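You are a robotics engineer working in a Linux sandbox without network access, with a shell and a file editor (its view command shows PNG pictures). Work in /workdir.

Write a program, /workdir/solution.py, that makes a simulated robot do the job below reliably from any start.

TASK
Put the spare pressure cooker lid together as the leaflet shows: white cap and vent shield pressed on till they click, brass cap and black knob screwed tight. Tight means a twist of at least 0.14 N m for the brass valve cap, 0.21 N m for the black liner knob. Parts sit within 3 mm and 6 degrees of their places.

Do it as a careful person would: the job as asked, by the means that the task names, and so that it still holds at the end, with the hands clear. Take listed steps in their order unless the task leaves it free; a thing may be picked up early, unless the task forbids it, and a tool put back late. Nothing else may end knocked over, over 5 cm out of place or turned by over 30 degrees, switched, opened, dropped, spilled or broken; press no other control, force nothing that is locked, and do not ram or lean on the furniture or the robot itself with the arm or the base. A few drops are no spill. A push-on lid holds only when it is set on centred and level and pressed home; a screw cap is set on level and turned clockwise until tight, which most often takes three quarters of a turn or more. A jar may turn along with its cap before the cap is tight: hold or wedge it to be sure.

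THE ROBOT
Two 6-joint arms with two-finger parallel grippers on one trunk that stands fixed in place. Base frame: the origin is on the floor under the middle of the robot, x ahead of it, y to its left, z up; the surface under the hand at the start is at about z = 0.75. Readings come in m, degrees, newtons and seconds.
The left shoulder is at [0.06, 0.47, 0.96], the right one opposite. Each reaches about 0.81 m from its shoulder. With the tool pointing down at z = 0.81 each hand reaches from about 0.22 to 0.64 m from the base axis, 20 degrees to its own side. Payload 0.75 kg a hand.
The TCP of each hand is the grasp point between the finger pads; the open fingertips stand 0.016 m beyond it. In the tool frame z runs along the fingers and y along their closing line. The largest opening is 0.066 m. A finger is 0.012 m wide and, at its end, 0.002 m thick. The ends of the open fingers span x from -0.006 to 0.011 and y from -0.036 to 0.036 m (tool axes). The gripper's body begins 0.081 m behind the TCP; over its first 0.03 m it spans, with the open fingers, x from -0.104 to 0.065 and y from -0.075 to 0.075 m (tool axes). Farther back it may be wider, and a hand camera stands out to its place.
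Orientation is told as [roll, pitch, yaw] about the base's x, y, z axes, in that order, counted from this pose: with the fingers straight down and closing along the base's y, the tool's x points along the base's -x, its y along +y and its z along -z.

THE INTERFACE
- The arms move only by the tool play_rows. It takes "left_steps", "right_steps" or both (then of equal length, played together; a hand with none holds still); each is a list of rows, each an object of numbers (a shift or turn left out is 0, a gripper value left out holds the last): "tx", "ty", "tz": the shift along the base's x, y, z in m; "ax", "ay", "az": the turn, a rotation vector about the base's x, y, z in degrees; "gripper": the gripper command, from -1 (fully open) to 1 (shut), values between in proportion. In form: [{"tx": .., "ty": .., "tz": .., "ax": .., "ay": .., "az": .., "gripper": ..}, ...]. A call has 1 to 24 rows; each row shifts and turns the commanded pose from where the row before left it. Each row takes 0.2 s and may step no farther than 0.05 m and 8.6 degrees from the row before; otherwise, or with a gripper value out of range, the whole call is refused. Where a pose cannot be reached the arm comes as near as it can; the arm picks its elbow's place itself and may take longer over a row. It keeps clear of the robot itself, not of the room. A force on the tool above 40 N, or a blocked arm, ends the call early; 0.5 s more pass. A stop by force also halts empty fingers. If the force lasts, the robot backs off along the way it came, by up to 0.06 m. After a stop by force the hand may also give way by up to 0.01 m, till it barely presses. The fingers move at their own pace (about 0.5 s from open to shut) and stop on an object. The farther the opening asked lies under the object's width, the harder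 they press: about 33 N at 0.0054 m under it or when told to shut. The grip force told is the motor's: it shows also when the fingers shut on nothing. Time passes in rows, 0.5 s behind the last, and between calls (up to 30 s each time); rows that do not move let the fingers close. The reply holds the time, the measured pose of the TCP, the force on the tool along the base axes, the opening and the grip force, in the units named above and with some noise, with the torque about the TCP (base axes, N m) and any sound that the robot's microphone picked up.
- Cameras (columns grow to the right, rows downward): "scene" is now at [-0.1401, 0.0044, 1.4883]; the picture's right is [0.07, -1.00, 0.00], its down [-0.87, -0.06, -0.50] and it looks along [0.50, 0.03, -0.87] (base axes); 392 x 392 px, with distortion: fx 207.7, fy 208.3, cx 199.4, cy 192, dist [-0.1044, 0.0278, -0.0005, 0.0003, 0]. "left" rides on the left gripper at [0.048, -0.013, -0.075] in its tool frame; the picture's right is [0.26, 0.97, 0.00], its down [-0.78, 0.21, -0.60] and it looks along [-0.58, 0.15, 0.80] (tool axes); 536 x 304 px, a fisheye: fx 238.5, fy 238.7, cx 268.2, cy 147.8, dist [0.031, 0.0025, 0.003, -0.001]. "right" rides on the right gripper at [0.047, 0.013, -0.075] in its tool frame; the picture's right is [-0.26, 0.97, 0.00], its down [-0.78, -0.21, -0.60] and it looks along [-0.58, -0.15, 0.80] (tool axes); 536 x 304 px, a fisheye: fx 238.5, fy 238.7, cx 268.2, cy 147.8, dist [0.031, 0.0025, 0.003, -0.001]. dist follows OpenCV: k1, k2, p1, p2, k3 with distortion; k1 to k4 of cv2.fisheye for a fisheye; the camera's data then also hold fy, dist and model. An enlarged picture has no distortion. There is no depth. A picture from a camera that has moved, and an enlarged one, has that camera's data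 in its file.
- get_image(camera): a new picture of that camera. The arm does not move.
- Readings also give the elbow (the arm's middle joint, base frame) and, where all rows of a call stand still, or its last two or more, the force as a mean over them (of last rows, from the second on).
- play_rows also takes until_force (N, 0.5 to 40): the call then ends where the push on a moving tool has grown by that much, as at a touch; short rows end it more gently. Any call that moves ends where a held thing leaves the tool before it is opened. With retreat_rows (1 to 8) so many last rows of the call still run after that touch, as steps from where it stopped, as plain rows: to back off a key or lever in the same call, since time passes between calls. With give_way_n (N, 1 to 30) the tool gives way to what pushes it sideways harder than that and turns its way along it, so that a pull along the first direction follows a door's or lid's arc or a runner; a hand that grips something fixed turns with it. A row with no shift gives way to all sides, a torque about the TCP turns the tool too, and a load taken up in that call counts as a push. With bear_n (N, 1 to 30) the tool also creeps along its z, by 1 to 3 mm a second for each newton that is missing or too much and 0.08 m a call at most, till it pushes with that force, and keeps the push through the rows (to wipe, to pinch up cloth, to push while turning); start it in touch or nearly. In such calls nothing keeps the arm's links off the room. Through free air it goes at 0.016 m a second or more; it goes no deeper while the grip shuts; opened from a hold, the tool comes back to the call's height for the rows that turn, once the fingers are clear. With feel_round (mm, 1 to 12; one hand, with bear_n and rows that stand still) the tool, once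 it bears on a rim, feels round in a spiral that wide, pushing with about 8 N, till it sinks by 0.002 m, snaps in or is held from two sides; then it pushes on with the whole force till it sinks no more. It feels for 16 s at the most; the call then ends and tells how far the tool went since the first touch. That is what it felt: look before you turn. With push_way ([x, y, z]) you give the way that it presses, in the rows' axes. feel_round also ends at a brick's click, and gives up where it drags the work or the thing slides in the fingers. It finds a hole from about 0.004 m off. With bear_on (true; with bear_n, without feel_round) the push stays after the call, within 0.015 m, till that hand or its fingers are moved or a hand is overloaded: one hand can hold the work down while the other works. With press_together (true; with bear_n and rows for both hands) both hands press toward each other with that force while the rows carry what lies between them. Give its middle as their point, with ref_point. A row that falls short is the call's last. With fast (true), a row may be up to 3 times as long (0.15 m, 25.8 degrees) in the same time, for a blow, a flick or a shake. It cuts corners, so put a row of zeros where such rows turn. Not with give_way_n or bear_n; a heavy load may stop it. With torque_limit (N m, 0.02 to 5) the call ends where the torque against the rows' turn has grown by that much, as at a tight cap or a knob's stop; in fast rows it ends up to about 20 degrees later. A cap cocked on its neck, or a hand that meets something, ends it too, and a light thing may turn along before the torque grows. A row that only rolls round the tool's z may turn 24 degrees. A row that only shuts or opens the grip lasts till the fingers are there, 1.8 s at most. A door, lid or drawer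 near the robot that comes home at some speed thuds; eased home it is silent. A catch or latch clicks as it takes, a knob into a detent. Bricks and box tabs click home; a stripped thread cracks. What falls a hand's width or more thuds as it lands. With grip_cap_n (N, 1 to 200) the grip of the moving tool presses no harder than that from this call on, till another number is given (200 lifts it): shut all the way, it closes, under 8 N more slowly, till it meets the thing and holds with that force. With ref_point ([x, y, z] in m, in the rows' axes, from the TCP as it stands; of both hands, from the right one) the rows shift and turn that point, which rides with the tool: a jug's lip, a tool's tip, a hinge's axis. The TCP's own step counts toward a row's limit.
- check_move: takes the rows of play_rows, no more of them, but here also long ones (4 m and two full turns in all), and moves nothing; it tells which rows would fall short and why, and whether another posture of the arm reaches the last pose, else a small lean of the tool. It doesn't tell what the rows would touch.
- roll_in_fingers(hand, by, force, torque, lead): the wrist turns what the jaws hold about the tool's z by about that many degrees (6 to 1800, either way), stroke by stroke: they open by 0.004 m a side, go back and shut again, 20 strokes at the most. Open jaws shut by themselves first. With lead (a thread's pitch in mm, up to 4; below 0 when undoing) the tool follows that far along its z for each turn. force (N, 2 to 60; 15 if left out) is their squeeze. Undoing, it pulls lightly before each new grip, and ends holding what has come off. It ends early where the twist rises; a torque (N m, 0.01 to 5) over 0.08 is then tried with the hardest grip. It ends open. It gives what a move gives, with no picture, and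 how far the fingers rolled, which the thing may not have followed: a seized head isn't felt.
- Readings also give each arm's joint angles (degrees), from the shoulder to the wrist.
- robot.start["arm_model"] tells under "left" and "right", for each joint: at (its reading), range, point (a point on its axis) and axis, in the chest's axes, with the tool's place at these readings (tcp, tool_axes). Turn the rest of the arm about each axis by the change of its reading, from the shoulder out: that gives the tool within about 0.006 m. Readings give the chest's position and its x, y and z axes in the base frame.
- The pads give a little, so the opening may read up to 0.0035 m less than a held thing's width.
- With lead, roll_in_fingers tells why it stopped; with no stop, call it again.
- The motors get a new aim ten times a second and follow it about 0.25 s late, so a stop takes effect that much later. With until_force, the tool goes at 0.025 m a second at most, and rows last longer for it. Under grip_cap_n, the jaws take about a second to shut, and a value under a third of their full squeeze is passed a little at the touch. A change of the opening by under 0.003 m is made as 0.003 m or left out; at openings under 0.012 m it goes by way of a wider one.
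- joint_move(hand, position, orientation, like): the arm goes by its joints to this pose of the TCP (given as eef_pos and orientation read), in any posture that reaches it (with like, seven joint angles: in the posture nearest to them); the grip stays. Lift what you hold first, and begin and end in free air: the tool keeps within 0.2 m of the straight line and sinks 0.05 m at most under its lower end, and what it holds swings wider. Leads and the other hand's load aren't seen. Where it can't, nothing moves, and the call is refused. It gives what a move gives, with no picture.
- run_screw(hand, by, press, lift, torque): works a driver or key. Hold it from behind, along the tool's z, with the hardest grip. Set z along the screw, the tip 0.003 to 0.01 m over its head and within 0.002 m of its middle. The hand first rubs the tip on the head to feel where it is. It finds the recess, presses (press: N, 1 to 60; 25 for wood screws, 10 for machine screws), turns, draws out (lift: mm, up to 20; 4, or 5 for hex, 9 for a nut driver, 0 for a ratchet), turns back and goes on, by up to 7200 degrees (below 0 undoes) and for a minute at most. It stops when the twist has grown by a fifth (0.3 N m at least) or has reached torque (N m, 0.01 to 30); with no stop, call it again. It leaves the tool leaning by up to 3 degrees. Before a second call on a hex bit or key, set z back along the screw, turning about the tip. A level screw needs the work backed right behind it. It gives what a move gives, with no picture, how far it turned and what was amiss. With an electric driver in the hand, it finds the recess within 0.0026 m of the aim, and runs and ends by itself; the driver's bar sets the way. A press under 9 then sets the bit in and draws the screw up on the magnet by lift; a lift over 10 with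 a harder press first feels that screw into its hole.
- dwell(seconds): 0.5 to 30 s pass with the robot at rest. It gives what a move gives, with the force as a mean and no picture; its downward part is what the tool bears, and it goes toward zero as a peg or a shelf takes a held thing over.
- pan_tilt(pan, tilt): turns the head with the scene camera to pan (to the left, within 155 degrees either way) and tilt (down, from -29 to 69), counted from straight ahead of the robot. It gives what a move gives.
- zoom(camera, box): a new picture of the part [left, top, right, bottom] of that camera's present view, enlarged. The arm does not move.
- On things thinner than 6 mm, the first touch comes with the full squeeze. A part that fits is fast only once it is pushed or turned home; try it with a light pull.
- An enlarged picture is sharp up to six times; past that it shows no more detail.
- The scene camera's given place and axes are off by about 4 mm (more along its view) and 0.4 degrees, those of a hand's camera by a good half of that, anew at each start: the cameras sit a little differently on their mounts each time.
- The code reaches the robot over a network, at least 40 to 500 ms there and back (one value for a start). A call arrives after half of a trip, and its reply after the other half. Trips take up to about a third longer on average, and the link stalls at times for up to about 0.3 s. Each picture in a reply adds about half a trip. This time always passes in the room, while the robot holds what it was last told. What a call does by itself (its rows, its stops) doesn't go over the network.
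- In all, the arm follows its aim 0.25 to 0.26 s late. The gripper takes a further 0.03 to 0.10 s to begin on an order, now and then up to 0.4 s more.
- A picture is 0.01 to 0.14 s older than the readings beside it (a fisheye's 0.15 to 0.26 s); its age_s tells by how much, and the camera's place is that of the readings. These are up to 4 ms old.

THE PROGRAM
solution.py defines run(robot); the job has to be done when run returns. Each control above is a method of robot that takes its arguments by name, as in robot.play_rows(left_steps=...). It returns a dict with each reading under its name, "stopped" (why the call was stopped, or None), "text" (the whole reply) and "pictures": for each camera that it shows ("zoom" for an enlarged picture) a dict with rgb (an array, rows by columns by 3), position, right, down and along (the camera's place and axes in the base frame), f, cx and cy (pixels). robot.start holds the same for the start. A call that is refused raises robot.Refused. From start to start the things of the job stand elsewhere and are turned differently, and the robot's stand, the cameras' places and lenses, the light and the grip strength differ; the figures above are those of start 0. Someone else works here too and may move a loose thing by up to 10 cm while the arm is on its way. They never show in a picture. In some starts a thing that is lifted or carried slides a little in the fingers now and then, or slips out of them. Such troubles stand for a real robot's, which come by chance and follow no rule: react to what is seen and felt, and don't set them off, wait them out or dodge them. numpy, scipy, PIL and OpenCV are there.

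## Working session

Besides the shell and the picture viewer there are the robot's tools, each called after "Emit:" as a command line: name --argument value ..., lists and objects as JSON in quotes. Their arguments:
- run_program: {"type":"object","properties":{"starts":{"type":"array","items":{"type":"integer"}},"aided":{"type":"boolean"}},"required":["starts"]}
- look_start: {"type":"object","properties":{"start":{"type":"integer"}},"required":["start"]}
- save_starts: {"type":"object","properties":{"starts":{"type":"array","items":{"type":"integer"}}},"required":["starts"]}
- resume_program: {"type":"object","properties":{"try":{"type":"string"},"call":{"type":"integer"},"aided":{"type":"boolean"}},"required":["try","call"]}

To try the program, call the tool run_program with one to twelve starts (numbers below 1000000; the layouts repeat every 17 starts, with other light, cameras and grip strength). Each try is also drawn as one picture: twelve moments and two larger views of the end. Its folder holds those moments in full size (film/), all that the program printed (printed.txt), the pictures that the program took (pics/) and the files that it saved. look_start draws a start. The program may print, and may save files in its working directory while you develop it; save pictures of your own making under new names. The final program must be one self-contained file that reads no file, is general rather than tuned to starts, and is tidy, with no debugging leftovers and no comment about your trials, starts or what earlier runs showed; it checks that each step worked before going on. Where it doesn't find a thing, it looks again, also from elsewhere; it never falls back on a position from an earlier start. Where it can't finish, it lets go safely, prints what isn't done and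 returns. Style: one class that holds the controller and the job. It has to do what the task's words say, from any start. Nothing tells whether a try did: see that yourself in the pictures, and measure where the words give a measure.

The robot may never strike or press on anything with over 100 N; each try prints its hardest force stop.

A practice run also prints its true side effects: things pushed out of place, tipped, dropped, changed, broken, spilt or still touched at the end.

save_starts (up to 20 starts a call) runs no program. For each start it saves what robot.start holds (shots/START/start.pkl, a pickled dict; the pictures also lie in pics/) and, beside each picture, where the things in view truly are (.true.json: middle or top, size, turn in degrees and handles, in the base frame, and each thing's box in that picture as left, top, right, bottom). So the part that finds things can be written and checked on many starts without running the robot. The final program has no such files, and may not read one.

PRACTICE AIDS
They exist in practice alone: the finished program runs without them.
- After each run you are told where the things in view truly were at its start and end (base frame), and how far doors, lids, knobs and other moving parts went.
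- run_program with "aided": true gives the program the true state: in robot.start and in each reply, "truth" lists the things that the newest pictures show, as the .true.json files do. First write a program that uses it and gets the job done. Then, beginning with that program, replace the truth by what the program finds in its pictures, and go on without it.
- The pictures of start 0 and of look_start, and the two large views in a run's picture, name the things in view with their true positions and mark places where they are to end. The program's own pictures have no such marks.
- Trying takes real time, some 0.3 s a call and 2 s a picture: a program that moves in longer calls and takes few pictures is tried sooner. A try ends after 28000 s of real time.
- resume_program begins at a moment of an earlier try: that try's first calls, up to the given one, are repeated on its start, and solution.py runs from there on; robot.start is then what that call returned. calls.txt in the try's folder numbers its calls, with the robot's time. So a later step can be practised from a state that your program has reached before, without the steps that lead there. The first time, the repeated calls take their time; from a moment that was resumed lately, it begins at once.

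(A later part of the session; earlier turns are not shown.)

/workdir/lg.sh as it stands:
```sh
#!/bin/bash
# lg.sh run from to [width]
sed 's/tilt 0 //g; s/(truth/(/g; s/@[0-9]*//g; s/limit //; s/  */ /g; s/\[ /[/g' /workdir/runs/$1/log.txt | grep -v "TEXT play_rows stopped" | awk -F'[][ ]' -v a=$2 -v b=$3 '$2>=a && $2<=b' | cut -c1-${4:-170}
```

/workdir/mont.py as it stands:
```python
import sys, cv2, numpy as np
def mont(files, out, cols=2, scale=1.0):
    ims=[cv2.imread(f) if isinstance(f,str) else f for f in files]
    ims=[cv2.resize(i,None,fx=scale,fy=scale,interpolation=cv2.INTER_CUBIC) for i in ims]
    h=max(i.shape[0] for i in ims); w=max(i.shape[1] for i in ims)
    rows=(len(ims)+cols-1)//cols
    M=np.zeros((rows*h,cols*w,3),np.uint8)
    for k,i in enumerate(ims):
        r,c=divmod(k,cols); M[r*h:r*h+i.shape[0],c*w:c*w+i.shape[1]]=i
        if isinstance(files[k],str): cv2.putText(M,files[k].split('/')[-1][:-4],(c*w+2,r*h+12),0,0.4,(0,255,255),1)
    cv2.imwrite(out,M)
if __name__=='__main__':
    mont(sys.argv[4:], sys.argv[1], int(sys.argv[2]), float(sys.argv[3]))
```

```bash
cd /workdir; for r in runs/035_start*; do echo $r; grep -A1 "TWIST" $r/log.txt | grep -v '^--' | awk '/TWIST/{t=$4" "$5" tot "$9} /lower to 0.0/{printf "%s -> %s | ", t, $9} END{print ""}' ; done
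```

```text
runs/035_start100
12 False tot 13 -> 0.1 | 117 False tot 131 -> -0.0 | 117 False tot 249 -> -0.0 | 117 False tot 368 -> -0.1 | 117 False tot 486 -> -0.0 | 117 False tot 604 -> -0.1 | 117 False tot 723 -> -0.0 | 117 False tot 842 -> -0.1 | 117 False tot 960 -> -0.0 | 117 True tot 1075 -> -0.3 | 25 True tot 1 -> 6.3 | 
runs/035_start76
22 True tot 2 -> 0.3 | 117 False tot 120 -> -0.1 | 117 False tot 238 -> -0.1 | 117 False tot 356 -> -0.2 | 117 False tot 474 -> -0.1 | 117 False tot 591 -> -0.1 | 117 False tot 709 -> -0.1 | 117 False tot 827 -> -0.1 | 117 False tot 944 -> -0.1 | 117 True tot 1062 -> 0.9 | 68 False tot 68 -> 0.0 | 117 False tot 186 -> -0.0 | 117 False tot 303 -> 0.0 | 117 False tot 421 -> 0.0 | 117 False tot 539 -> -0.0 | 117 False tot 656 -> -0.1 | 117 False tot 774 -> -0.0 | 117 False tot 891 -> -0.1 | 117 False tot 1009 -> -0.0 | 117 False tot 1127 -> -0.1 | 117 False tot 1245 -> -0.0 | 117 False tot 1363 -> -0.1 | 117 False tot 1481 -> 0.0 | 117 False tot 1598 -> -0.1 | 117 False tot 1717 -> -0.1 | 117 False tot 1835 -> -0.0 | 117 False tot 1953 -> -0.1 | 117 False tot 2071 -> -0.1 | 117 True tot 2173 -> 0.1 | 
runs/035_start77
10 True tot 0 -> 8.9 | 22 True tot 1 -> 9.9 | 18 False tot 16 -> 0.3 | 117 False tot 134 -> 0.1 | 117 False tot 252 -> 0.0 | 117 False tot 370 -> -0.0 | 117 False tot 488 -> 0.0 | 117 False tot 606 -> 0.1 | 117 False tot 724 -> 0.1 | 117 False tot 842 -> -0.0 | 117 False tot 960 -> 0.0 | 117 True tot 1058 -> 0.0 | 
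runs/035_start78
10 True tot 0 -> 10.3 | 22 True tot 3 -> 0.5 | 117 False tot 121 -> 0.0 | 117 False tot 239 -> -0.2 | 117 False tot 357 -> -0.1 | 117 False tot 475 -> -0.1 | 117 False tot 592 -> -0.0 | 117 False tot 711 -> 0.1 | 117 False tot 830 -> -0.1 | 117 False tot 948 -> 0.0 | 115 False tot 1065 -> -0.1 | 117 True tot 1097 -> 1.1 | 32 True tot 5 -> 0.1 | 112 False tot 117 -> -0.1 | 107 False tot 224 -> -0.1 | 105 False tot 329 -> -0.1 | 107 False tot 437 -> 0.0 | 107 False tot 545 -> -0.0 | 105 False tot 649 -> -0.1 | 107 False tot 757 -> -0.1 | 107 False tot 865 -> 0.1 | 107 False tot 972 -> -0.1 | 107 False tot 1080 -> 0.0 | 107 False tot 1188 -> 0.0 | 110 False tot 1298 -> 0.1 | 110 False tot 1409 -> 0.0 | 110 False tot 1520 -> 0.1 | 110 False tot 1630 -> 0.1 | 112 False tot 1743 -> 0.0 | 112 False tot 1856 -> 0.0 | 112 False tot 1969 -> -0.0 | 112 False tot 2083 -> 0.0 | 112 True tot 2176 -> -0.0 | 
runs/035_start84
78 False tot 78 -> 0.1 | 117 False tot 197 -> 0.1 | 117 False tot 315 -> 0.0 | 117 False tot 432 -> -0.1 | 117 False tot 550 -> -0.1 | 117 False tot 668 -> -0.1 | 117 False tot 786 -> -0.1 | 117 False tot 904 -> -0.1 | 117 False tot 1022 -> -0.1 | 117 True tot 1067 -> 2.9 | 58 False tot 58 -> -0.1 | 117 False tot 176 -> -0.0 | 117 False tot 294 -> -0.1 | 117 False tot 412 -> -0.1 | 117 False tot 530 -> -0.1 | 117 False tot 648 -> -0.2 | 117 False tot 767 -> -0.0 | 117 False tot 885 -> -0.0 | 117 False tot 1004 -> -0.1 | 117 False tot 1121 -> -0.0 | 117 False tot 1240 -> -0.1 | 117 False tot 1359 -> -0.0 | 117 False tot 1477 -> -0.1 | 117 False tot 1595 -> 0.0 | 117 False tot 1714 -> 0.1 | 117 False tot 1833 -> -0.0 | 117 False tot 1951 -> -0.2 | 117 False tot 2070 -> 0.0 | 117 True tot 2152 -> -0.1 | 
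runs/035_start87
12 False tot 13 -> -0.1 | 117 False tot 131 -> -0.1 | 117 False tot 249 -> 0.1 | 117 False tot 368 -> 0.1 | 117 False tot 485 -> -0.0 | 117 False tot 603 -> -0.0 | 117 False tot 721 -> -0.1 | 117 False tot 839 -> -0.1 | 117 False tot 956 -> -0.1 | 117 True tot 1073 -> -0.0 | 5 False tot 4 -> 0.0 | 102 False tot 106 -> -0.1 | 97 False tot 204 -> -0.0 | 97 False tot 301 -> -0.1 | 100 False tot 401 -> -0.0 | 100 False tot 501 -> -0.0 | 102 False tot 604 -> -0.1 | 102 False tot 707 -> -0.0 | 102 False tot 809 -> -0.2 | 102 False tot 911 -> -0.0 | 105 False tot 1016 -> -0.0 | 102 False tot 1119 -> -0.0 | 107 False tot 1227 -> -0.1 | 105 False tot 1332 -> -0.0 | 105 False tot 1437 -> -0.0 | 107 False tot 1544 -> -0.0 | 105 False tot 1650 -> -0.0 | 107 False tot 1758 -> 0.0 | 105 False tot 1863 -> -0.0 | 105 False tot 1970 -> 0.1 | 107 False tot 2077 -> 0.0 | 107 True tot 2158 -> -0.1 | 
runs/035_start89
12 False tot 12 -> 0.0 | 117 False tot 130 -> 0.0 | 117 False tot 249 -> 0.0 | 117 False tot 367 -> -0.0 | 117 False tot 485 -> 0.1 | 117 False tot 603 -> 0.1 | 117 True tot 718 -> 0.2 | 117 False tot 835 -> 0.0 | 117 False tot 953 -> 0.1 | 117 False tot 1071 -> -0.0 | 117 True tot 1119 -> 2.3 | 40 False tot 40 -> -0.1 | 117 False tot 158 -> 0.1 | 112 False tot 272 -> 0.1 | 110 False tot 382 -> 0.1 | 110 False tot 494 -> 0.1 | 112 False tot 607 -> -0.0 | 115 False tot 722 -> 0.1 | 115 False tot 838 -> 0.0 | 115 False tot 955 -> 0.1 | 115 False tot 1071 -> 0.1 | 115 False tot 1187 -> -0.0 | 115 False tot 1302 -> 0.1 | 117 False tot 1420 -> 0.2 | 115 False tot 1536 -> 0.1 | 115 False tot 1652 -> 0.1 | 115 False tot 1768 -> 0.0 | 112 False tot 1881 -> 0.1 | 117 False tot 2000 -> 0.1 | 117 False tot 2118 -> 0.1 | 117 True tot 2176 -> 0.1 | 
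runs/035_start91
82 False tot 83 -> 0.1 | 117 False tot 201 -> -0.1 | 117 False tot 319 -> 0.0 | 117 False tot 436 -> -0.1 | 117 False tot 554 -> 0.1 | 117 False tot 672 -> 0.0 | 117 False tot 790 -> 0.0 | 117 False tot 907 -> -0.1 | 117 False tot 1025 -> -0.1 | 117 True tot 1054 -> 1.4 | 60 False tot 60 -> -0.0 | 117 False tot 178 -> -0.1 | 117 False tot 295 -> -0.1 | 117 False tot 413 -> 0.0 | 117 False tot 530 -> 0.0 | 117 False tot 648 -> -0.1 | 117 False tot 765 -> -0.1 | 117 False tot 883 -> -0.0 | 117 False tot 1000 -> -0.1 | 117 False tot 1118 -> 0.1 | 117 False tot 1235 -> -0.1 | 117 False tot 1354 -> -0.0 | 117 False tot 1471 -> -0.1 | 117 False tot 1589 -> 0.0 | 117 False tot 1707 -> -0.1 | 117 False tot 1824 -> -0.0 | 117 False tot 1942 -> 0.1 | 117 False tot 2059 -> -0.1 | 117 True tot 2151 -> 0.1 | 
runs/035_start93
22 False tot 23 -> 0.1 | 117 False tot 141 -> 0.0 | 117 False tot 259 -> -0.0 | 117 False tot 375 -> -0.1 | 117 False tot 493 -> -0.2 | 117 False tot 610 -> -0.0 | 117 False tot 728 -> -0.1 | 117 False tot 845 -> -0.1 | 117 False tot 963 -> -0.1 | 117 True tot 1061 -> 0.3 | 65 False tot 65 -> -0.2 | 117 False tot 183 -> -0.2 | 117 False tot 301 -> -0.2 | 117 False tot 419 -> -0.0 | 117 False tot 537 -> -0.1 | 117 False tot 655 -> -0.0 | 117 False tot 773 -> -0.1 | 117 False tot 891 -> -0.1 | 117 False tot 1009 -> -0.2 | 117 False tot 1127 -> 0.1 | 117 False tot 1245 -> -0.0 | 117 False tot 1363 -> 0.0 | 117 False tot 1482 -> 0.0 | 117 False tot 1600 -> -0.1 | 117 False tot 1718 -> -0.1 | 117 False tot 1836 -> -0.1 | 117 False tot 1955 -> 0.0 | 117 False tot 2072 -> 0.0 | 117 True tot 2149 -> -0.0 | 
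runs/035_start94
10 True tot -0 -> 11.1 | 32 True tot 2 -> 0.4 | 117 False tot 120 -> 0.0 | 117 False tot 238 -> 0.1 | 117 False tot 356 -> -0.0 | 117 False tot 474 -> 0.1 | 117 False tot 592 -> -0.0 | 117 False tot 710 -> 0.0 | 117 False tot 828 -> -0.1 | 117 False tot 946 -> -0.2 | 117 False tot 1063 -> -0.1 | 117 True tot 1088 -> 0.8 | 32 False tot 32 -> -0.1 | 112 False tot 144 -> 0.1 | 112 False tot 257 -> -0.0 | 117 False tot 375 -> 0.1 | 115 False tot 491 -> 0.0 | 117 False tot 609 -> 0.1 | 117 False tot 727 -> 0.1 | 117 False tot 845 -> 0.2 | 117 False tot 963 -> 0.1 | 117 False tot 1082 -> 0.1 | 117 False tot 1199 -> 0.1 | 117 False tot 1317 -> 0.1 | 117 False tot 1436 -> 0.1 | 117 False tot 1554 -> 0.1 | 117 False tot 1672 -> 0.0 | 117 False tot 1789 -> 0.0 | 117 False tot 1907 -> 0.1 | 117 False tot 2026 -> 0.1 | 117 False tot 2144 -> 0.1 | 117 True tot 2170 -> -0.0 | 
runs/035_start95
10 True tot 0 -> 9.3 | 18 True tot 0 -> 8.2 | 117 False tot 118 -> 0.1 | 117 False tot 237 -> 0.0 | 117 False tot 355 -> 0.0 | 117 False tot 473 -> 0.0 | 117 False tot 591 -> -0.1 | 117 False tot 709 -> -0.0 | 117 False tot 827 -> -0.1 | 117 False tot 946 -> 0.1 | 117 False tot 1064 -> -0.0 | 117 True tot 1090 -> 0.5 | 20 True tot 1 -> 0.5 | 117 False tot 120 -> 0.1 | 115 False tot 236 -> 0.0 | 112 False tot 349 -> -0.0 | 112 False tot 462 -> -0.1 | 115 False tot 577 -> 0.1 | 115 False tot 693 -> -0.0 | 115 False tot 808 -> 0.0 | 115 False tot 924 -> 0.1 | 117 False tot 1042 -> 0.1 | 115 False tot 1158 -> 0.1 | 115 False tot 1274 -> 0.1 | 117 False tot 1392 -> -0.0 | 117 False tot 1511 -> 0.0 | 117 False tot 1629 -> -0.1 | 117 False tot 1746 -> 0.0 | 117 False tot 1865 -> 0.0 | 117 False tot 1983 -> -0.0 | 117 False tot 2101 -> -0.1 | 117 True tot 2182 -> 0.1 | 
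runs/035_start98
38 False tot 37 -> -0.1 | 117 False tot 155 -> 0.1 | 117 False tot 273 -> -0.0 | 117 False tot 391 -> 0.1 | 117 False tot 509 -> -0.0 | 117 False tot 627 -> 0.1 | 117 False tot 745 -> -0.0 | 117 False tot 863 -> -0.0 | 117 False tot 981 -> 0.0 | 117 True tot 1067 -> 0.8 | 42 False tot 43 -> 0.1 | 107 False tot 151 -> 0.1 | 105 False tot 257 -> 0.1 | 107 False tot 364 -> 0.0 | 110 False tot 474 -> 0.1 | 110 False tot 585 -> 0.2 | 112 False tot 698 -> 0.2 | 110 False tot 808 -> 0.1 | 110 False tot 918 -> -0.0 | 110 False tot 1029 -> 0.1 | 112 False tot 1142 -> 0.1 | 112 False tot 1255 -> 0.2 | 115 False tot 1370 -> 0.2 | 115 False tot 1486 -> 0.2 | 112 False tot 1598 -> 0.1 | 112 False tot 1711 -> 0.1 | 115 False tot 1827 -> 0.2 | 112 False tot 1941 -> 0.1 | 112 False tot 2054 -> 0.1 | 115 True tot 2156 -> -0.0 | 
```

```bash
cd /workdir; grep -n "PRINT" runs/035_start{76,77,78,89,91,94,95}/log.txt | cut -c1-150; n=$(grep "did not click" runs/035_start77/log.txt | sed 's/\[\([0-9]*\) .*/\1/'); ./lg.sh 035_start77 $((n-50)) $((n+50)) 170
```

```text
runs/035_start76/log.txt:58:[154 329s] PRINT white cap: the white cap sits badly in the fingers
runs/035_start76/log.txt:507:[772 1552s] PRINT The lid is put together.
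runs/035_start77/log.txt:128:[255 505s] PRINT brass cap: the brass cap is no longer where it was
runs/035_start77/log.txt:168:[313 604s] PRINT brass cap: the brass cap is no longer where it was
runs/035_start77/log.txt:357:[559 1085s] PRINT vent shield: the vent shield did not click
runs/035_start77/log.txt:922:[922 1848s] PRINT The lid is put together.
runs/035_start78/log.txt:131:[254 530s] PRINT brass cap: the brass cap is no longer where it was
runs/035_start78/log.txt:138:[264 552s] PRINT brass cap: the lid is not where it was
runs/035_start78/log.txt:563:[855 1795s] PRINT The lid is put together.
runs/035_start89/log.txt:250:[444 927s] PRINT vent shield: the vent shield is no longer where it was
runs/035_start89/log.txt:569:[927 1945s] PRINT The lid is put together.
runs/035_start91/log.txt:290:[441 767s] PRINT sealing ring: the sealing ring is no longer where it was
runs/035_start91/log.txt:359:[567 977s] PRINT black knob: the black knob is no longer where it was
runs/035_start91/log.txt:532:[779 1398s] PRINT The lid is put together.
runs/035_start94/log.txt:163:[317 546s] PRINT brass cap: the brass cap is no longer where it was
runs/035_start94/log.txt:397:[663 1156s] PRINT liner plate: the left arm was stopped: stopped in row 15 (left hand): the held thing left the tool; the
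runs/035_start94/log.txt:612:[964 1756s] PRINT The lid is put together.
runs/035_start95/log.txt:127:[241 484s] PRINT brass cap: the brass cap is no longer where it was
runs/035_start95/log.txt:342:[551 1070s] PRINT liner plate: the liner plate is no longer where it was
runs/035_start95/log.txt:352:[575 1117s] PRINT liner plate: the fingers do not get round the liner plate
runs/035_start95/log.txt:583:[911 1868s] PRINT The lid is put together.
[509 1008s] held 0.80 [0.12 0.02 -0.15 0.02 -0.05 -0. ]
[510 1008s] lidfit 0.64 [-3.06 -0.96 0.23 -0.45 0.04 -0.99]
[512 1013s] settle 1x [-0.81 0.39 0.62 0.03 0.28 -0.06]
[513 1013s] held 0.80 [-0.01 0. 0.02 0. -0.02 -0. ]
[514 1013s] lidfit 0.66 [0.21 -0.13 0.11 -0.06 0.01 0.1 ]
[516 1018s] settle 2x [0.12 0.23 -0.44 -0.24 0.09 0.4 ]
[517 1019s] lower to 11.0 push 0 -> 10.1 [-1. 0.1 10.1 0.1 0. -0.1] F [-0.6 0.4 2. ] M [-0.1 -0.02 -0.02]
[518 1021s] lower to 8.5 push 0 -> 9.0 [-0.1 0.1 9. -0.1 -0.1 0.3] F [1.5 -1. 2.3] M [0.09 0.19 -0.03]
[519 1022s] lower to 6.0 push 0 -> 5.1 [-0.6 0.4 5.1 0.2 -0. -0.3] F [-0.9 0.8 3. ] M [0.2 0.11 -0.06]
[520 1024s] lower to 3.5 push 0 -> 1.6 [-0.7 1. 1.6 0. 0.1 0. ] F [-2.6 2.3 1.3] M [-0.18 -0.18 0. ]
[521 1026s] lower to 1.0 push 0 -> 0.3 [-0.6 0.4 0.3 0. 0.2 0.3] F [-9.4 7.5 0.8] M [-0.15 -0.13 0.02]
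[522 1027s] lower to -1.5 push 0 -> -0.2 [0. 0.2 -0.2 0.2 -0. -0.2] F [-9.1 7.4 2.8] M [-0.06 -0.2 -0.03]
[523 1029s] lower to -4.0 push 0 -> -0.4 [0.2 0.2 -0.4 0.1 -0.1 -0.3] F [-9.9 8.5 5.4] M [0.13 -0.06 -0.03]
[524 1031s] lower to -6.5 push 0 -> -0.5 [0.4 0.1 -0.5 0. -0.1 -0.2] F [-6. 3.6 8.9] M [0.32 0.27 -0.06]
[525 1032s] lower to 0.0 push 4 -> 0.1 [-0.1 0.2 0.1 0.3 -0.1 0. ] F [0.4 1.3 6.1] M [-0.15 -0.13 0.01]
[526 1034s] lower to 0.0 push 6 -> 0.1 [-0.8 0.6 0.1 0.4 0.1 0.1] F [6.1 -4. 9.1] M [0.15 0.13 -0.04]
[527 1035s] lower to 0.0 push 8 -> 0.2 [-1.1 0.9 0.2 0.6 0.2 0.1] F [0.2 0.5 4.2] M [-0.24 -0.25 -0.02]
[528 1037s] lower to 0.0 push 10 -> 0.1 [-1.3 1.1 0.1 0.5 0.4 -0.3] F [2. -1.2 5.6] M [-0.2 -0.34 -0.03]
[529 1039s] lower to 0.0 push 12 -> -0.1 [-1.5 1.3 -0.1 0.5 0.5 -0.2] F [8.8 -7.2 9. ] M [-0.17 -0.12 0.01]
[530 1040s] lower to 0.0 push 14 -> -0.4 [-1.7 1.3 -0.4 0.7 0.5 -0.2] F [5.9 -5.3 12.7] M [-0.15 -0.08 -0.02]
[531 1042s] lower to 0.0 push 16 -> -0.5 [-1.9 1.4 -0.5 0.9 0.7 -0.5] F [6.4 -4.5 15.4] M [0.03 -0.08 -0.08]
[532 1043s] lower to 0.0 push 18 -> -0.7 [-2.2 1.7 -0.7 1.1 1.1 -0.2] F [4.7 -4.1 16.3] M [-0.15 -0.16 0. ]
[533 1045s] lower to 0.0 push 20 -> -0.5 [-4.6 4.4 -0.5 1.3 1.1 -0. ] F [8.6 -7.9 10.9] M [-0.23 -0.25 -0.01]
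[534 1047s] lower to 0.0 push 0 -> 1.6 [-0.3 0.2 1.6 -0.1 0.1 -0.1] F [3. -2.9 -3.1] M [-0.01 -0.13 0. ]
[535 1048s] fingers 42.0 -> 41.6 F 0.0
[535 1048s] released ( [552. 91. 812.] yaw -27.0 )
[538 1052s] lidfit 0.67 [-2. 2.5 0.17 0.08 -0.05 1.84]
[539 1054s] fingers 0.0 -> 0.0 F 24.6
[540 1055s] settle 1x [0.14 -0.53 0.8 -0.07 0.04 0.45]
[542 1058s] settle 2x [0.23 -0.27 0.59 -0.07 -0.07 -0.12]
[543 1060s] settle 1x [-0.29 0.09 -0.41 -0.22 0.02 0.1 ]
[544 1062s] lower to -3.0 push 0 -> -0.5 [1.4 -1.1 -0.5 -0.2 -0.5 -0.1] F [-3.5 2.9 5.2] M [-0.04 -0.13 -0.04]
[545 1063s] lower to 0.0 push 4 -> -0.2 [-0.5 0.3 -0.2 0.2 0.1 -0.4] F [7.8 -5.6 7.1] M [0.23 0.12 -0.04]
[546 1065s] lower to 0.0 push 6 -> -0.2 [-1.2 0.9 -0.2 0.2 0.2 -0.4] F [5.3 -4.2 7.3] M [0.14 0.13 -0.01]
[547 1066s] lower to 0.0 push 8 -> -0.3 [-1.5 1.2 -0.3 0.3 0.3 -0.1] F [7.3 -5.4 9.1] M [-0.1 -0.09 0.01]
[548 1068s] lower to 0.0 push 10 -> -0.8 [-2.8 2.1 -0.8 0.5 0.5 -0. ] F [3.5 -3.1 8.5] M [-0.09 -0.2 0. ]
[549 1069s] lower to 0.0 push 12 -> -0.9 [-3. 2.3 -0.9 0.7 0.5 -0.4] F [3.1 -2.1 11. ] M [-0.09 -0.16 0.02]
[550 1071s] lower to 0.0 push 14 -> -1.0 [-3.5 2.8 -1. 0.9 0.6 -0.2] F [-0.1 0.3 14.4] M [-0.11 -0.12 -0.02]
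[551 1073s] lower to 0.0 push 16 -> -1.2 [-3.9 3.2 -1.2 1. 0.8 -0.3] F [0.9 -1.2 17.5] M [-0.09 -0.08 -0.01]
[552 1074s] lower to 0.0 push 18 -> -1.2 [-4.5 3.5 -1.2 1. 0.9 -0.3] F [0.1 -0.5 17.9] M [-0.11 -0.2 -0.05]
[553 1076s] lower to 0.0 push 20 -> -1.3 [-4.7 3.7 -1.3 1.1 0.9 -0.5] F [-0.1 -0.7 21.2] M [-0.13 -0.17 -0.01]
[554 1077s] lower to 0.0 push 22 -> -1.4 [-4.7 3.9 -1.4 1.3 1. -0.6] F [-0.3 -1. 23.3] M [-0.16 -0.17 0.01]
[555 1079s] lower to 0.0 push 24 -> -1.5 [-4.9 4.3 -1.5 1.5 0.9 -0.3] F [1.6 -2.5 27.2] M [-0.06 -0.03 -0.04]
[556 1081s] lower to 0.0 push 26 -> -1.7 [-4.8 4.8 -1.7 1.5 1.1 -0.3] F [-0.7 0.3 28.2] M [-0.15 -0.23 0.01]
[557 1082s] lower to 0.0 push 28 -> -1.8 [-5.1 4.9 -1.8 1.7 1.2 -0.5] F [4.1 -3.1 34.1] M [0.1 -0.09 -0.05]
[558 1084s] lower to 0.0 push 30 -> -1.8 [-5.5 5.3 -1.8 1.6 1.5 -0.6] F [-2.9 1.9 33.3] M [-0.23 -0.22 -0.05]
[559 1085s] lower to 0.0 push 32 -> -1.8 [-5.9 5.5 -1.8 1.9 1.4 -0.8] F [-0.6 -1.9 37.3] M [-0.15 -0.2 -0.05]
[559 1085s] PRINT vent shield: the vent shield did not click
[559 1085s] RECOVER
[560 1086s] STOPPED play_rows stopped in row 1 (left hand): the force on the tool passed its at 43 N (the readings are from after the stop); the commanded pose is now the
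[560 1086s] TEXT play_rows heard: snap | stops so far: 1, the hardest at 43 N | stopped in row 1 (left hand): the force on the tool passed its at 43 N (the readings are f
[560 1086s] fingers 42.0 -> 17.2 F 0.0
[560 1086s] released ( [551. 92. 811.] yaw -26.0 )
[561 1087s] TEXT joint_move stops so far: 1, the hardest at 43 N
[562 1090s] TEXT play_rows stops so far: 1, the hardest at 43 N
[563 1091s] TEXT joint_move stops so far: 1, the hardest at 43 N
[564 1091s] lidfit 0.69 [-0.98 0.97 -0.05 0.17 -0.04 0.47]
[564 1091s] SITS vent shield -0.1 score 0.77 col 1.00 [0. 0.1 -0.1 0.4 0.3 0. ] ( [551. 92. 811.] yaw -26.0 ) ( [521. 47. 797.] yaw -88.0 )
[565 1091s] lidfit 0.68 [0.02 -0.05 0.03 0.01 -0. 0.01]
[565 1091s] SITS vent shield -0.2 score 0.77 col 1.00 [0.1 0.1 -0.2 0.4 0.4 -0. ] ( [551. 92. 811.] yaw -26.0 ) ( [521. 47. 797.] yaw -88.0 )
[565 1091s] FITTED vent shield real 1307
[566 1097s] TEXT play_rows stops so far: 1, the hardest at 43 N
[567 1097s] inspect sealing ring True [551.9 366.4 772.6] lean 0.3 ( [558. 363. 772.] yaw -117.0 )
[567 1097s] PLAN sealing ring left last pitch 20 q pick [2. 42. 81. -19. 43. 52.] put [-39. 40. 77. 15. 47. -42.] [516.9 50.3 801.4] lean 0.1 az 88 yaw 32.7
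[568 1099s] TEXT play_rows stops so far: 1, the hardest at 43 N
[568 1099s] fingers 26.3 -> 26.4 F 0.0
[569 1102s] TEXT play_rows stops so far: 1, the hardest at 43 N
[570 1103s] TEXT joint_move stops so far: 1, the hardest at 43 N
[571 1103s] loose 0.57 [-0.53 0.09 -0.66 -0.19 0.04 0. ]
[572 1106s] TEXT play_rows stops so far: 1, the hardest at 43 N
[573 1106s] loose 0.59 [0.47 -0.12 -0.2 -0.1 -0.14 0.02]
[574 1108s] TEXT play_rows stops so far: 1, the hardest at 43 N
[574 1108s] settle 1x [0.03 0.74 0.32 -0.11 -0.11 0.44]
[575 1110s] TEXT play_rows stops so far: 1, the hardest at 43 N
[575 1110s] settle 0x [0.38 0.02 0.56 0.05 -0.07 0.2 ]
[576 1112s] TEXT play_rows stops so far: 1, the hardest at 43 N
[576 1112s] fingers 0.0 -> 9.6 F 32.9
[577 1114s] TEXT play_rows stops so far: 1, the hardest at 43 N
[578 1114s] held 0.57 [2.73 0.25 -0.61 0.05 0.09 0.59]
[579 1121s] TEXT play_rows stops so far: 1, the hardest at 43 N
[580 1122s] TEXT play_rows stops so far: 1, the hardest at 43 N
[581 1123s] TEXT joint_move stops so far: 1, the hardest at 43 N
[582 1123s] held 0.54 [0.06 0.18 -0.13 0.57 0.57 0.15]
[583 1123s] lidfit 0.65 [0.56 0.83 -0.3 -0.05 0.09 0.1 ]
[584 1127s] TEXT play_rows stops so far: 1, the hardest at 43 N
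[585 1128s] TEXT play_rows stops so far: 1, the hardest at 43 N
[586 1130s] TEXT play_rows stops so far: 1, the hardest at 43 N
[587 1131s] TEXT play_rows stops so far: 1, the hardest at 43 N
[588 1133s] TEXT play_rows stops so far: 1, the hardest at 43 N
[588 1133s] settle 4x [0.47 0.38 -0.67 0.04 0.12 -0.03]
[589 1133s] held 0.57 [0.03 0.07 -0.02 -0.17 0.01 0.2 ]
[590 1133s] lidfit 0.67 [-0.23 -0.1 0.38 0.05 0.02 -0.05]
[591 1136s] TEXT play_rows stops so far: 1, the hardest at 43 N
[592 1138s] TEXT play_rows stops so far: 1, the hardest at 43 N
[593 1139s] TEXT play_rows stops so far: 1, the hardest at 43 N
[593 1139s] settle 3x [0.05 0.39 0.36 -0.03 -0.26 -0.01]
[594 1141s] TEXT play_rows stops so far: 1, the hardest at 43 N
[594 1141s] lower to 7.0 push 0 -> 8.8 [1.2 -0.2 8.8 -0.1 -0.2 0.2] F [-2.4 1.7 0.8] M [0.03 -0.12 -0.02]
[595 1142s] TEXT play_rows stops so far: 1, the hardest at 43 N
[595 1142s] lower to 4.5 push 0 -> 4.5 [-0.2 0.4 4.5 0.1 -0. -0.3] F [-2.4 3. 1.5] M [0.21 -0.01 0.01]
[596 1144s] TEXT play_rows stops so far: 1, the hardest at 43 N
[596 1144s] lower to 2.0 push 0 -> 0.9 [0.3 0.8 0.9 0.1 0.1 -0.2] F [-4.1 4.1 0.7] M [0.09 0.06 0.02]
[597 1146s] TEXT play_rows stops so far: 1, the hardest at 43 N
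[597 1146s] lower to -0.5 push 0 -> -0.9 [-0.1 0. -0.9 -0.1 0.1 -0.2] F [-3.8 3.1 0.5] M [0.02 -0.16 -0.07]
[598 1147s] TEXT play_rows stops so far: 1, the hardest at 43 N
[598 1147s] fingers 26.3 -> 26.4 F 0.1
[598 1147s] released ( [521. 47. 808.] yaw -86.0 )
[599 1149s] TEXT play_rows stops so far: 1, the hardest at 43 N
[600 1153s] TEXT play_rows stops so far: 1, the hardest at 43 N
[601 1153s] lidfit 0.70 [-0.05 -0.46 -0.12 0.14 -0.18 0. ]
[601 1153s] SITS sealing ring 0.3 score 0.68 col 1.00 [0.4 -0.1 0.3 0.4 0.4 0. ] ( [521. 47. 808.] yaw -86.0 ) ( [521. 47. 797.] yaw -88.0 )
[601 1153s] FITTED sealing ring real 1382
[602 1159s] TEXT play_rows stops so far: 1, the hardest at 43 N
[603 1161s] TEXT play_rows stops so far: 1, the hardest at 43 N
[604 1166s] TEXT play_rows stops so far: 1, the hardest at 43 N
[605 1166s] inspect liner plate True [604.8 -300.7 772.2] lean 0.4 ( [608. -304. 771.] yaw 101.0 )
[605 1166s] PLAN liner plate right stage pitch 15 q pick [17. 46. 73. 3. 47. -11.] put [60. 42. 85. 15. 44. -55.] [290. -0. 750.] lean 0.0 az -100 yaw -90.0
[606 1172s] TEXT play_rows stops so far: 1, the hardest at 43 N
[606 1172s] fingers 42.2 -> 42.0 F 0.0
[607 1175s] TEXT play_rows stops so far: 1, the hardest at 43 N
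[608 1176s] TEXT joint_move stops so far: 1, the hardest at 43 N
[609 1176s] loose 0.79 [0.49 0.84 0.78 -0.13 -0. -0.01]
```

```bash
cd /workdir; for r in runs/035_start* runs/033_start*; do echo $r; awk '/FITTED brass cap/{on=1} /FITTED vent shield/{on=0} on&&/PLAN vent shield.*last/{p=$0} on&&/heard/{h=1} on&&h==1&&/lower to/{sub(/.*PLAN vent shield/,"",p); sub(/q pick.*put/,"",p); sub(/\] \[.*/,"]",p); print "   ",p, $0; h=2}' $r/log.txt | sed 's/  */ /g; s/\[ /[/g; s/\[[0-9]* [0-9]*s\] lower to//' | cut -c1-170; done
```

```text
runs/035_start100
 left last pitch 30 [-38. 50. 60. -2. 40. 5.]  0.0 push 16 -> -1.2 [-2.6 2.5 -1.2 0.9 0.8 0. ] F [0.5 -0.9 14.9] M [-0.13 -0.32 0.07]
runs/035_start76
 right last pitch 30 [44. 54. 53. -11. 44. 23.]  0.0 push 18 -> -1.0 [-1.9 -1.6 -1. 0.8 1.9 -0.8] F [11.3 9.5 16.9] M [-0.08 -0.25 -0.02]
runs/035_start77
runs/035_start78
 left last pitch 30 [-38. 48. 64. -2. 38. 4.]  0.0 push 18 -> -1.2 [-2.6 2.4 -1.2 0.6 0.8 -0. ] F [8.9 -6.4 17.8] M [-0.34 -0.17 0.05]
runs/035_start84
 left last pitch 55 [-37. 57. 59. -66. 29. 82.]  0.0 push 14 -> -1.1 [-1. 2. -1.1 4. -3.3 -2.5] F [5.5 -6.3 14.4] M [-0.09 0.01 -0.09]
runs/035_start87
 left last pitch 30 [-38. 49. 64. 1. 37. -3.]  0.0 push 18 -> -2.3 [-2.8 3.1 -2.3 1. 1.3 -0.3] F [5.4 -3.7 15.2] M [-0.34 -0.28 -0.04]
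runs/035_start89
 left last pitch 30 [-31. 52. 58. -13. 43. 25.]  0.0 push 16 -> -1.3 [-2.2 2.2 -1.3 2. -0.3 -1.2] F [5. -3.7 16.2] M [-0.23 -0.25 0.02]
runs/035_start91
 right last pitch 30 [44. 55. 51. -12. 46. 24.]  0.0 push 18 -> -2.0 [-3.1 -2.5 -2. -1. 0.5 -0.1] F [2.7 3.1 16.3] M [0.36 -0.31 -0.06]
runs/035_start93
 right last pitch 30 [44. 54. 53. -11. 44. 22.]  0.0 push 16 -> -1.4 [-4.9 -3.1 -1.4 -0.2 1.8 -0.6] F [1.5 1.5 17.5] M [-0.08 0.11 0. ]
runs/035_start94
 left last pitch 30 [-37. 48. 66. -6. 38. 13.]  0.0 push 18 -> -1.9 [-3.1 3. -1.9 1.9 0.3 -1.2] F [11.3 -8.8 20. ] M [0.05 0.04 -0.04]
runs/035_start95
 left last pitch 30 [-35. 47. 67. -14. 38. 27.]  0.0 push 18 -> -1.3 [-2.5 2.3 -1.3 1.6 -0. -1.1] F [3.9 -4.1 16.2] M [-0.2 -0.28 -0.01]
runs/035_start98
 left last pitch 30 [-35. 47. 67. -15. 38. 26.]  0.0 push 18 -> -1.6 [-2.2 3.1 -1.6 2.4 -0.7 -1.9] F [3.4 -3.8 17.5] M [-0.3 -0.28 0.02]
runs/033_start68
 left last pitch 50 [-28. 49. 74. -65. 37. 93.]  0.0 push 14 -> -1.2 [-1.2 2.2 -1.2 4. -3.1 -3. ] F [5.5 -4.9 16.3] M [-0.18 0.09 -0.07]
runs/033_start69
 right last pitch 30 [44. 58. 46. -14. 49. 27.]  0.0 push 16 -> -1.5 [-3.6 -1.6 -1.5 1.2 2.5 -1.3] F [3.1 0.4 15.4] M [0.21 -0.28 -0.02]
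runs/033_start71
 right last pitch 35 [43. 60. 44. 4. 41. -6.]  0.0 push 18 -> -1.0 [-2.2 -2.7 -1. -1. 0.8 0.1] F [10.1 10.3 16.5] M [0.33 -0.23 -0.01]
runs/033_start73
 right last pitch 30 [42. 55. 51. -2. 44. 4.]  0.0 push 18 -> -1.5 [-3.4 -2.5 -1.5 -0.5 1.4 -0.6] F [1.4 0.7 17.1] M [0.31 -0.33 -0.02]
runs/033_start75
 right last pitch 25 [36. 46. 67. -10. 43. 20.]  0.0 push 18 -> -1.6 [-2.3 -1.1 -1.6 1.4 1.8 -1.8] F [11.4 6. 17. ] M [0.16 0.02 -0.07]
runs/033_start76
 right last pitch 30 [39. 54. 53. 12. 44. -23.]  0.0 push 14 -> -1.0 [-1. -1.8 -1. -1.4 -0.6 0.3] F [2.1 3.3 12.1] M [0.45 -0.02 -0.08]
runs/033_start77
runs/033_start78
runs/033_start79
 left last pitch 25 [-35. 46. 68. 1. 41. -3.]  0.0 push 18 -> -0.9 [-1.7 2.1 -0.9 0.8 0.2 -0.6] F [3.2 -2.9 16. ] M [-0.15 -0.32 -0.02]
runs/033_start80
 right last pitch 35 [45. 58. 47. -2. 40. 3.]  0.0 push 18 -> -7.7 [-6. -4.7 -7.7 -0.8 2.5 -1. ] F [11.3 10. 17.2] M [0.17 0.05 -0.11]
runs/033_start82
 right last pitch 30 [45. 57. 47. -14. 48. 27.]  0.0 push 16 -> -1.7 [-2.3 -1.3 -1.7 1.1 2.1 -1.6] F [4.6 1. 15.6] M [0.14 -0.26 0.02]
runs/033_start84
```

```bash
cd /workdir; ./lg.sh 035_start100 345 400 170; ./lg.sh 035_start78 245 290 170; ls runs/035_start100/v03[56]* runs/035_start78/v02[56]*
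```

```text
[347 644s] lidfit 0.51 [-1.23 -0.16 0.18 -0.05 0.06 -0.82]
[348 646s] settle 1x [0.42 -0.02 0.79 -0.17 -0.37 -0.22]
[349 648s] fingers 0.0 -> 25.4 F 26.6
[349 648s] gripped ( [531. 32. 798.] yaw -93.0 )
[350 653s] TWIST 117 False push 4 total 723 F [-13.3 8.3 4.2] M [-0.24 -0.15 0.09] q [-39. 57. 45. -21. 74. 76.] ( [478. 36. 818.] yaw 87.0 ) ( [530. 31. 797.] yaw -95.0 
[351 654s] lower to 0.0 push 0 -> -0.0 [-0.1 0.2 -0. 0.1 -0.1 -0.5] F [-4.5 4.5 2.6] M [-0.07 0.17 -0.08]
[352 656s] fingers 43.0 -> 43.2 F 0.0
[355 661s] lidfit 0.49 [-1.12 -0.6 -0.17 -0.06 0.01 -1.25]
[357 665s] settle 2x [-0.25 -0.88 -0.35 0.07 -0.19 -0.11]
[358 666s] fingers 0.0 -> 25.4 F 25.4
[358 666s] gripped ( [530. 31. 797.] yaw -95.0 )
[359 671s] TWIST 117 False push 4 total 842 F [-12.3 7.8 5.1] M [0.05 -0.17 0.1 ] q [-39. 56. 47. -22. 73. 76.] ( [476. 38. 817.] yaw -32.0 ) ( [527. 32. 797.] yaw -96.0 
[360 673s] lower to 0.0 push 0 -> -0.1 [-0.1 0.2 -0.1 -0. -0.1 -0.5] F [-11.5 8.5 0.2] M [-0.16 -0.15 0.06]
[361 674s] fingers 43.0 -> 43.2 F 0.0
[364 679s] lidfit 0.30 [-9.42 0.32 0.78 -0.05 -1.02 -3.79]
[364 679s] PRINT brass cap: the lid is not where it was
[364 679s] RECOVER
[374 700s] lidfit 0.50 [0.11 -0.84 -0.11 0.1 -0.1 -0.64]
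[376 703s] lidfit 0.54 [0.15 0.34 0.47 -0. -0.05 -0.09]
[376 703s] SITS brass cap -0.8 score 0.78 col 1.00 [1. -0.7 -0.8 -0.1 -0.2 0. ] ( [476. 38. 817.] yaw -33.0 ) ( [528. 32. 797.] yaw -96.0 )
[377 705s] fingers 43.0 -> 43.2 F 0.2
[380 709s] loose 0.68 [1.27 0.36 -0.28 0.19 -0.06 0. ]
[382 712s] loose 0.63 [0.22 -0.01 0.36 0.03 -0.1 -0.01]
[383 713s] settle 1x [0.04 1.22 0.67 -0.22 -0.25 0.15]
[386 718s] settle 2x [-0.07 0.32 0.43 0.22 -0.14 0.31]
[387 719s] fingers 0.0 -> 25.4 F 25.8
[387 719s] gripped ( [527. 32. 798.] yaw -96.0 )
[388 727s] TWIST 117 False push 4 total 960 F [-10.3 6.4 4.5] M [-0.16 -0.28 0.12] q [-39. 53. 52. -22. 69. 73.] ( [475. 39. 817.] yaw -150.0 ) ( [526. 32. 797.] yaw -97.
[389 729s] lower to 0.0 push 0 -> -0.0 [-0. 0. -0. 0.1 -0. -0.2] F [-8.8 7. 1.6] M [-0.24 -0.16 0.02]
[390 730s] fingers 43.0 -> 43.2 F 0.1
[393 736s] lidfit 0.49 [-0.07 0.36 -0.17 0.34 -0.22 -1.1 ]
[394 738s] settle 1x [0.16 -0.6 0.6 -0.3 -0.32 0.24]
[395 739s] fingers 0.0 -> 25.4 F 25.7
[395 739s] gripped ( [526. 32. 798.] yaw -98.0 )
[396 746s] STOPPED play_rows stopped in row 22 (left hand): the torque grew by the amount asked; the commanded pose is now the measured one
[396 746s] TWIST 117 True push 4 total 1075 F [8. -5.7 3.9] M [0.09 0.25 -0.27] q [-39. 52. 55. -21. 66. 71.] ( [474. 40. 817.] yaw 95.0 ) ( [525. 33. 797.] yaw -97.0 )
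[397 747s] lower to 0.0 push 0 -> -0.3 [0.1 -0.4 -0.3 0.4 -0.1 0.6] F [0.3 0.9 0.3] M [0.08 0.1 -0.17]
[398 748s] fingers 43.0 -> 43.6 F 0.1
[245 515s] lower to -2.5 push 0 -> -0.4 [0.5 -0.2 -0.4 0. 0.1 -0.1] F [-1.6 0.4 5.2] M [-0.15 0.2 -0.08]
[246 517s] lower to -5.0 push 0 -> -0.4 [0.8 -0.3 -0.4 0.1 -0.1 -0.1] F [-4.4 3.2 7.2] M [-0.01 0.26 -0.05]
[247 518s] STOPPED play_rows stopped in row 3 (left hand): the torque grew by the amount asked; the commanded pose is now the measured one
[247 518s] TWIST 10 True push 5 total 0 F [0.1 2.5 -0.4] M [-0.06 0.2 -0.16] q [-60. 45. 83. 84. 40. -112.] ( [486. 30. 821.] yaw 126.0 ) ( [538. 30. 797.] yaw -90.0 )
[248 520s] lower to 0.0 push 0 -> 10.3 [2.1 -2.4 10.3 -0.8 -0.9 -0. ] F [1.8 -4. -5.9] M [0.11 -0.06 0.05]
[249 521s] fingers 43.0 -> 42.6 F 0.1
[251 524s] fingers 43.0 -> 42.6 F 0.3
[254 530s] loose 0.13 [-5.81 -4.75 -0.82 -0.08 -0.3 -0.02]
[254 530s] PRINT brass cap: the brass cap is no longer where it was
[254 530s] RECOVER
[259 539s] lidfit 0.57 [-1.68 0.59 -1.72 0.07 0.19 -0.32]
[259 539s] SITS brass cap inf score 0.23 col 1.00 [-0.3 -0.6 5.5 -0.8 0.6 -0. ] ( [492. 27. 822.] tilt 28 yaw 121.0 ) ( [538. 30. 797.] yaw -90.0 )
[261 544s] lidfit 0.54 [-1.72 -0.76 0.16 -0.18 0.15 -0.14]
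[261 544s] SITS brass cap inf score 0.22 col 1.00 [0.2 0.1 0. -0.2 0.5 0. ] ( [492. 27. 822.] tilt 28 yaw 121.0 ) ( [538. 30. 797.] yaw -90.0 )
[264 552s] lidfit 0.33 [2.74 1.8 -0.72 1.28 -0.85 0.15]
[264 552s] PRINT brass cap: the lid is not where it was
[264 552s] RECOVER
[274 576s] lidfit 0.54 [-0.51 -1. 0.46 0.08 -0.17 0.17]
[276 579s] lidfit 0.57 [0.85 0.53 0.32 0.12 0.06 0.01]
[276 579s] SITS brass cap inf score 0.23 col 1.00 [-0.4 -0.6 5.9 -0.6 0.3 -0. ] ( [492. 27. 822.] tilt 28 yaw 121.0 ) ( [538. 30. 797.] yaw -90.0 )
[278 584s] lidfit 0.50 [-2.02 -0.63 -0.03 -0.09 -0.14 -0.3 ]
[278 584s] SITS brass cap inf score 0.25 col 1.00 [-0.1 0. 2.7 -0.1 -0.1 -0. ] ( [492. 27. 822.] tilt 28 yaw 121.0 ) ( [538. 30. 797.] yaw -90.0 )
[281 593s] lidfit 0.51 [3.52 1.44 1.25 0.2 -0.04 0.45]
[281 593s] SITS brass cap inf score 0.13 col 1.00 [0. -0.1 1.3 0.6 -0. 0. ] ( [492. 27. 822.] tilt 28 yaw 121.0 ) ( [538. 30. 797.] yaw -90.0 )
[283 599s] board [569.2 31.1 761.9] lean 0.0 az 8 yaw 0.1
[283 599s] inspect brass cap True [493.9 27.2 821.2] lean 27.4 ( [492. 27. 822.] tilt 28 yaw 121.0 )
[283 599s] PLAN brass cap left last pitch 45 q pick [-46. 50. 55. 0. 56. -13.] put [-56. 44. 78. 57. 40. -88.] [488.9 31.8 808.3] lean 0.4 az -134 yaw -11.1
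[284 601s] fingers 43.0 -> 42.6 F 0.0
[287 605s] loose 0.67 [-0.39 0.21 0.82 0.14 0.27 -0.03]
[289 608s] loose 0.67 [0.07 -0.41 0.22 0.02 0.04 0.01]
[289 608s] settle 0x [0.31 -0.49 -1.18 -0.18 -0.02 0.31]
runs/035_start100/v0355_lid.jpg
runs/035_start100/v0364_lid.jpg
runs/035_start78/v0254_loose.jpg
runs/035_start78/v0259_lid.jpg
runs/035_start78/v0259_sits.jpg
runs/035_start78/v0261_lid.jpg
runs/035_start78/v0261_sits.jpg
runs/035_start78/v0264_lid.jpg
```

```bash
cd /workdir; python3 mont.py tmp/m.png 3 0.8 runs/035_start100/v0355_lid.jpg runs/035_start100/v0364_lid.jpg runs/035_start78/v0264_lid.jpg; grep -h lidfit runs/035_start*/log.txt | awk '{print int($4*20)/20}' | sort | uniq -c; ./lg.sh 035_start95 535 600 170;  ./lg.sh 035_start89 438 446 170; grep -o "truth \[[^]]*797.\] tilt . yaw [-0-9.]*" runs/035_start89/log.txt | awk '{print $2,$3,$NF}' | uniq | tr '\n' ';'
```

```text
      2 0.3
      3 0.35
      4 0.4
     66 0.45
    167 0.5
    229 0.55
    128 0.6
     76 0.65
     22 0.7
      5 0.75
      3 0.8
      1 0.9
[535 1033s] lower to 0.0 push 0 -> 0.8 [0.5 0.4 0.8 -0.1 -0.1 -0.2] F [-1.1 -0.4 0.6] M [-0.1 0.11 0.12]
[536 1034s] lower to -2.0 push 0 -> 0.6 [0.5 0.9 0.6 -0.1 0.1 -0.3] F [-4.9 -7.4 7.7] M [-0.15 -0.15 -0.03]
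[537 1036s] fingers 42.2 -> 42.4 F 0.0
[537 1036s] released ( [288. -46. 759.] yaw 149.0 )
[540 1043s] inspect liner plate True [291.2 -43.5 758.3] lean 0.5 ( [288. -46. 759.] yaw 149.0 )
[540 1043s] PLAN liner plate left last pitch 25 q pick [-59. 47. 78. -29. 44. 73.] put [-49. 54. 51. 22. 60. -58.] [522.3 41.6 806.8] lean 0.6 az 172 yaw -7.4
[546 1060s] lidfit 0.61 [-0.79 0.07 -0.04 0.16 0.17 -0.04]
[547 1062s] fingers 42.2 -> 42.2 F 0.1
[551 1070s] loose 0.34 [-2.22 -0.98 1.83 -0.57 0.84 -0.33]
[551 1070s] PRINT liner plate: the liner plate is no longer where it was
[551 1070s] RECOVER
[556 1077s] inspect liner plate True [289.1 -47. 759.5] lean 0.3 ( [288. -46. 759.] yaw 149.0 )
[556 1077s] PLAN liner plate left last pitch 15 q pick [-61. 56. 55. -16. 69. 95.] put [-43. 56. 45. 2. 64. -7.] [521.6 41.6 806.7] lean 0.4 az -170 yaw -7.4
[559 1088s] lidfit 0.63 [-1.75 -0.05 -0.43 0.01 0.39 0.04]
[560 1090s] fingers 42.2 -> 42.2 F 0.0
[564 1100s] loose 0.69 [-0.6 1.53 0.43 0.42 0.12 0.07]
[566 1102s] loose 0.68 [0.03 -0.33 0.04 0.03 -0.12 0.02]
[566 1102s] settle 0x [-0.53 -0.58 0.56 -0.05 -0.01 0.28]
[575 1117s] settle 8x [0.54 0.5 2.45 0.14 0.01 0.15]
[575 1117s] PRINT liner plate: the fingers do not get round the liner plate
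[575 1117s] RECOVER
[580 1126s] inspect liner plate True [289.3 -47.2 759.5] lean 0.3 ( [288. -46. 759.] yaw 149.0 )
[580 1126s] PLAN liner plate right stage pitch 5 q pick [61. 38. 90. 2. 47. -15.] put [60. 39. 89. 5. 49. -48.] [290. -45. 750.] lean 0.0 az -73 yaw -90.0
[581 1132s] fingers 42.2 -> 42.4 F 0.0
[587 1150s] loose 0.68 [3.09 3.72 -0.22 0.02 -0.51 -0.15]
[589 1152s] loose 0.75 [-0.83 -0.8 -0.05 -0.39 -0.08 -0.12]
[590 1154s] settle 1x [-0.8 -0.92 -1.05 -0.37 -0. 0.49]
[591 1156s] settle 0x [0.27 0.03 0.07 0.1 -0.11 -0.39]
[592 1158s] fingers 0.0 -> 24.9 F 32.7
[594 1160s] held 0.83 [0.24 -0.03 -0.02 0.09 -0.03 0.26]
[598 1168s] held 0.81 [0. -0.01 -0.01 -0.01 -0.01 0. ]
[438 907s] fingers 42.0 -> 42.8 F 0.0
[444 927s] loose 0.04 [3.34 -3.4 -0.71 0.12 0.1 0.01]
[444 927s] PRINT vent shield: the vent shield is no longer where it was
[444 927s] RECOVER
[588. 80. -90.0;[587. 81. -90.0;[586. 79. -92.0;[585. 80. -93.0;[583. 79. -93.0;[582. 80. -94.0;[580. 79. -96.0;[574. 84. -101.0;[561. 79. -114.0;[561. 80. -114.0;[560. 80. -115.0;[559. 80. -116.0;[558. 81. -116.0;[559. 81. -116.0;[559. 80. -116.0;[558. 81. -116.0;[557. 81. -116.0;[556. 81. -117.0;[554. 81. -118.0;[554. 80. -118.0;[553. 80. -119.0;[553. 81. -118.0;[552. 81. -119.0;[551. 81. -119.0;[550. 81. -120.0;[549. 81. -120.0;[549. 81. -119.0;[549. 81. -120.0;[548. 81. -120.0;
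```

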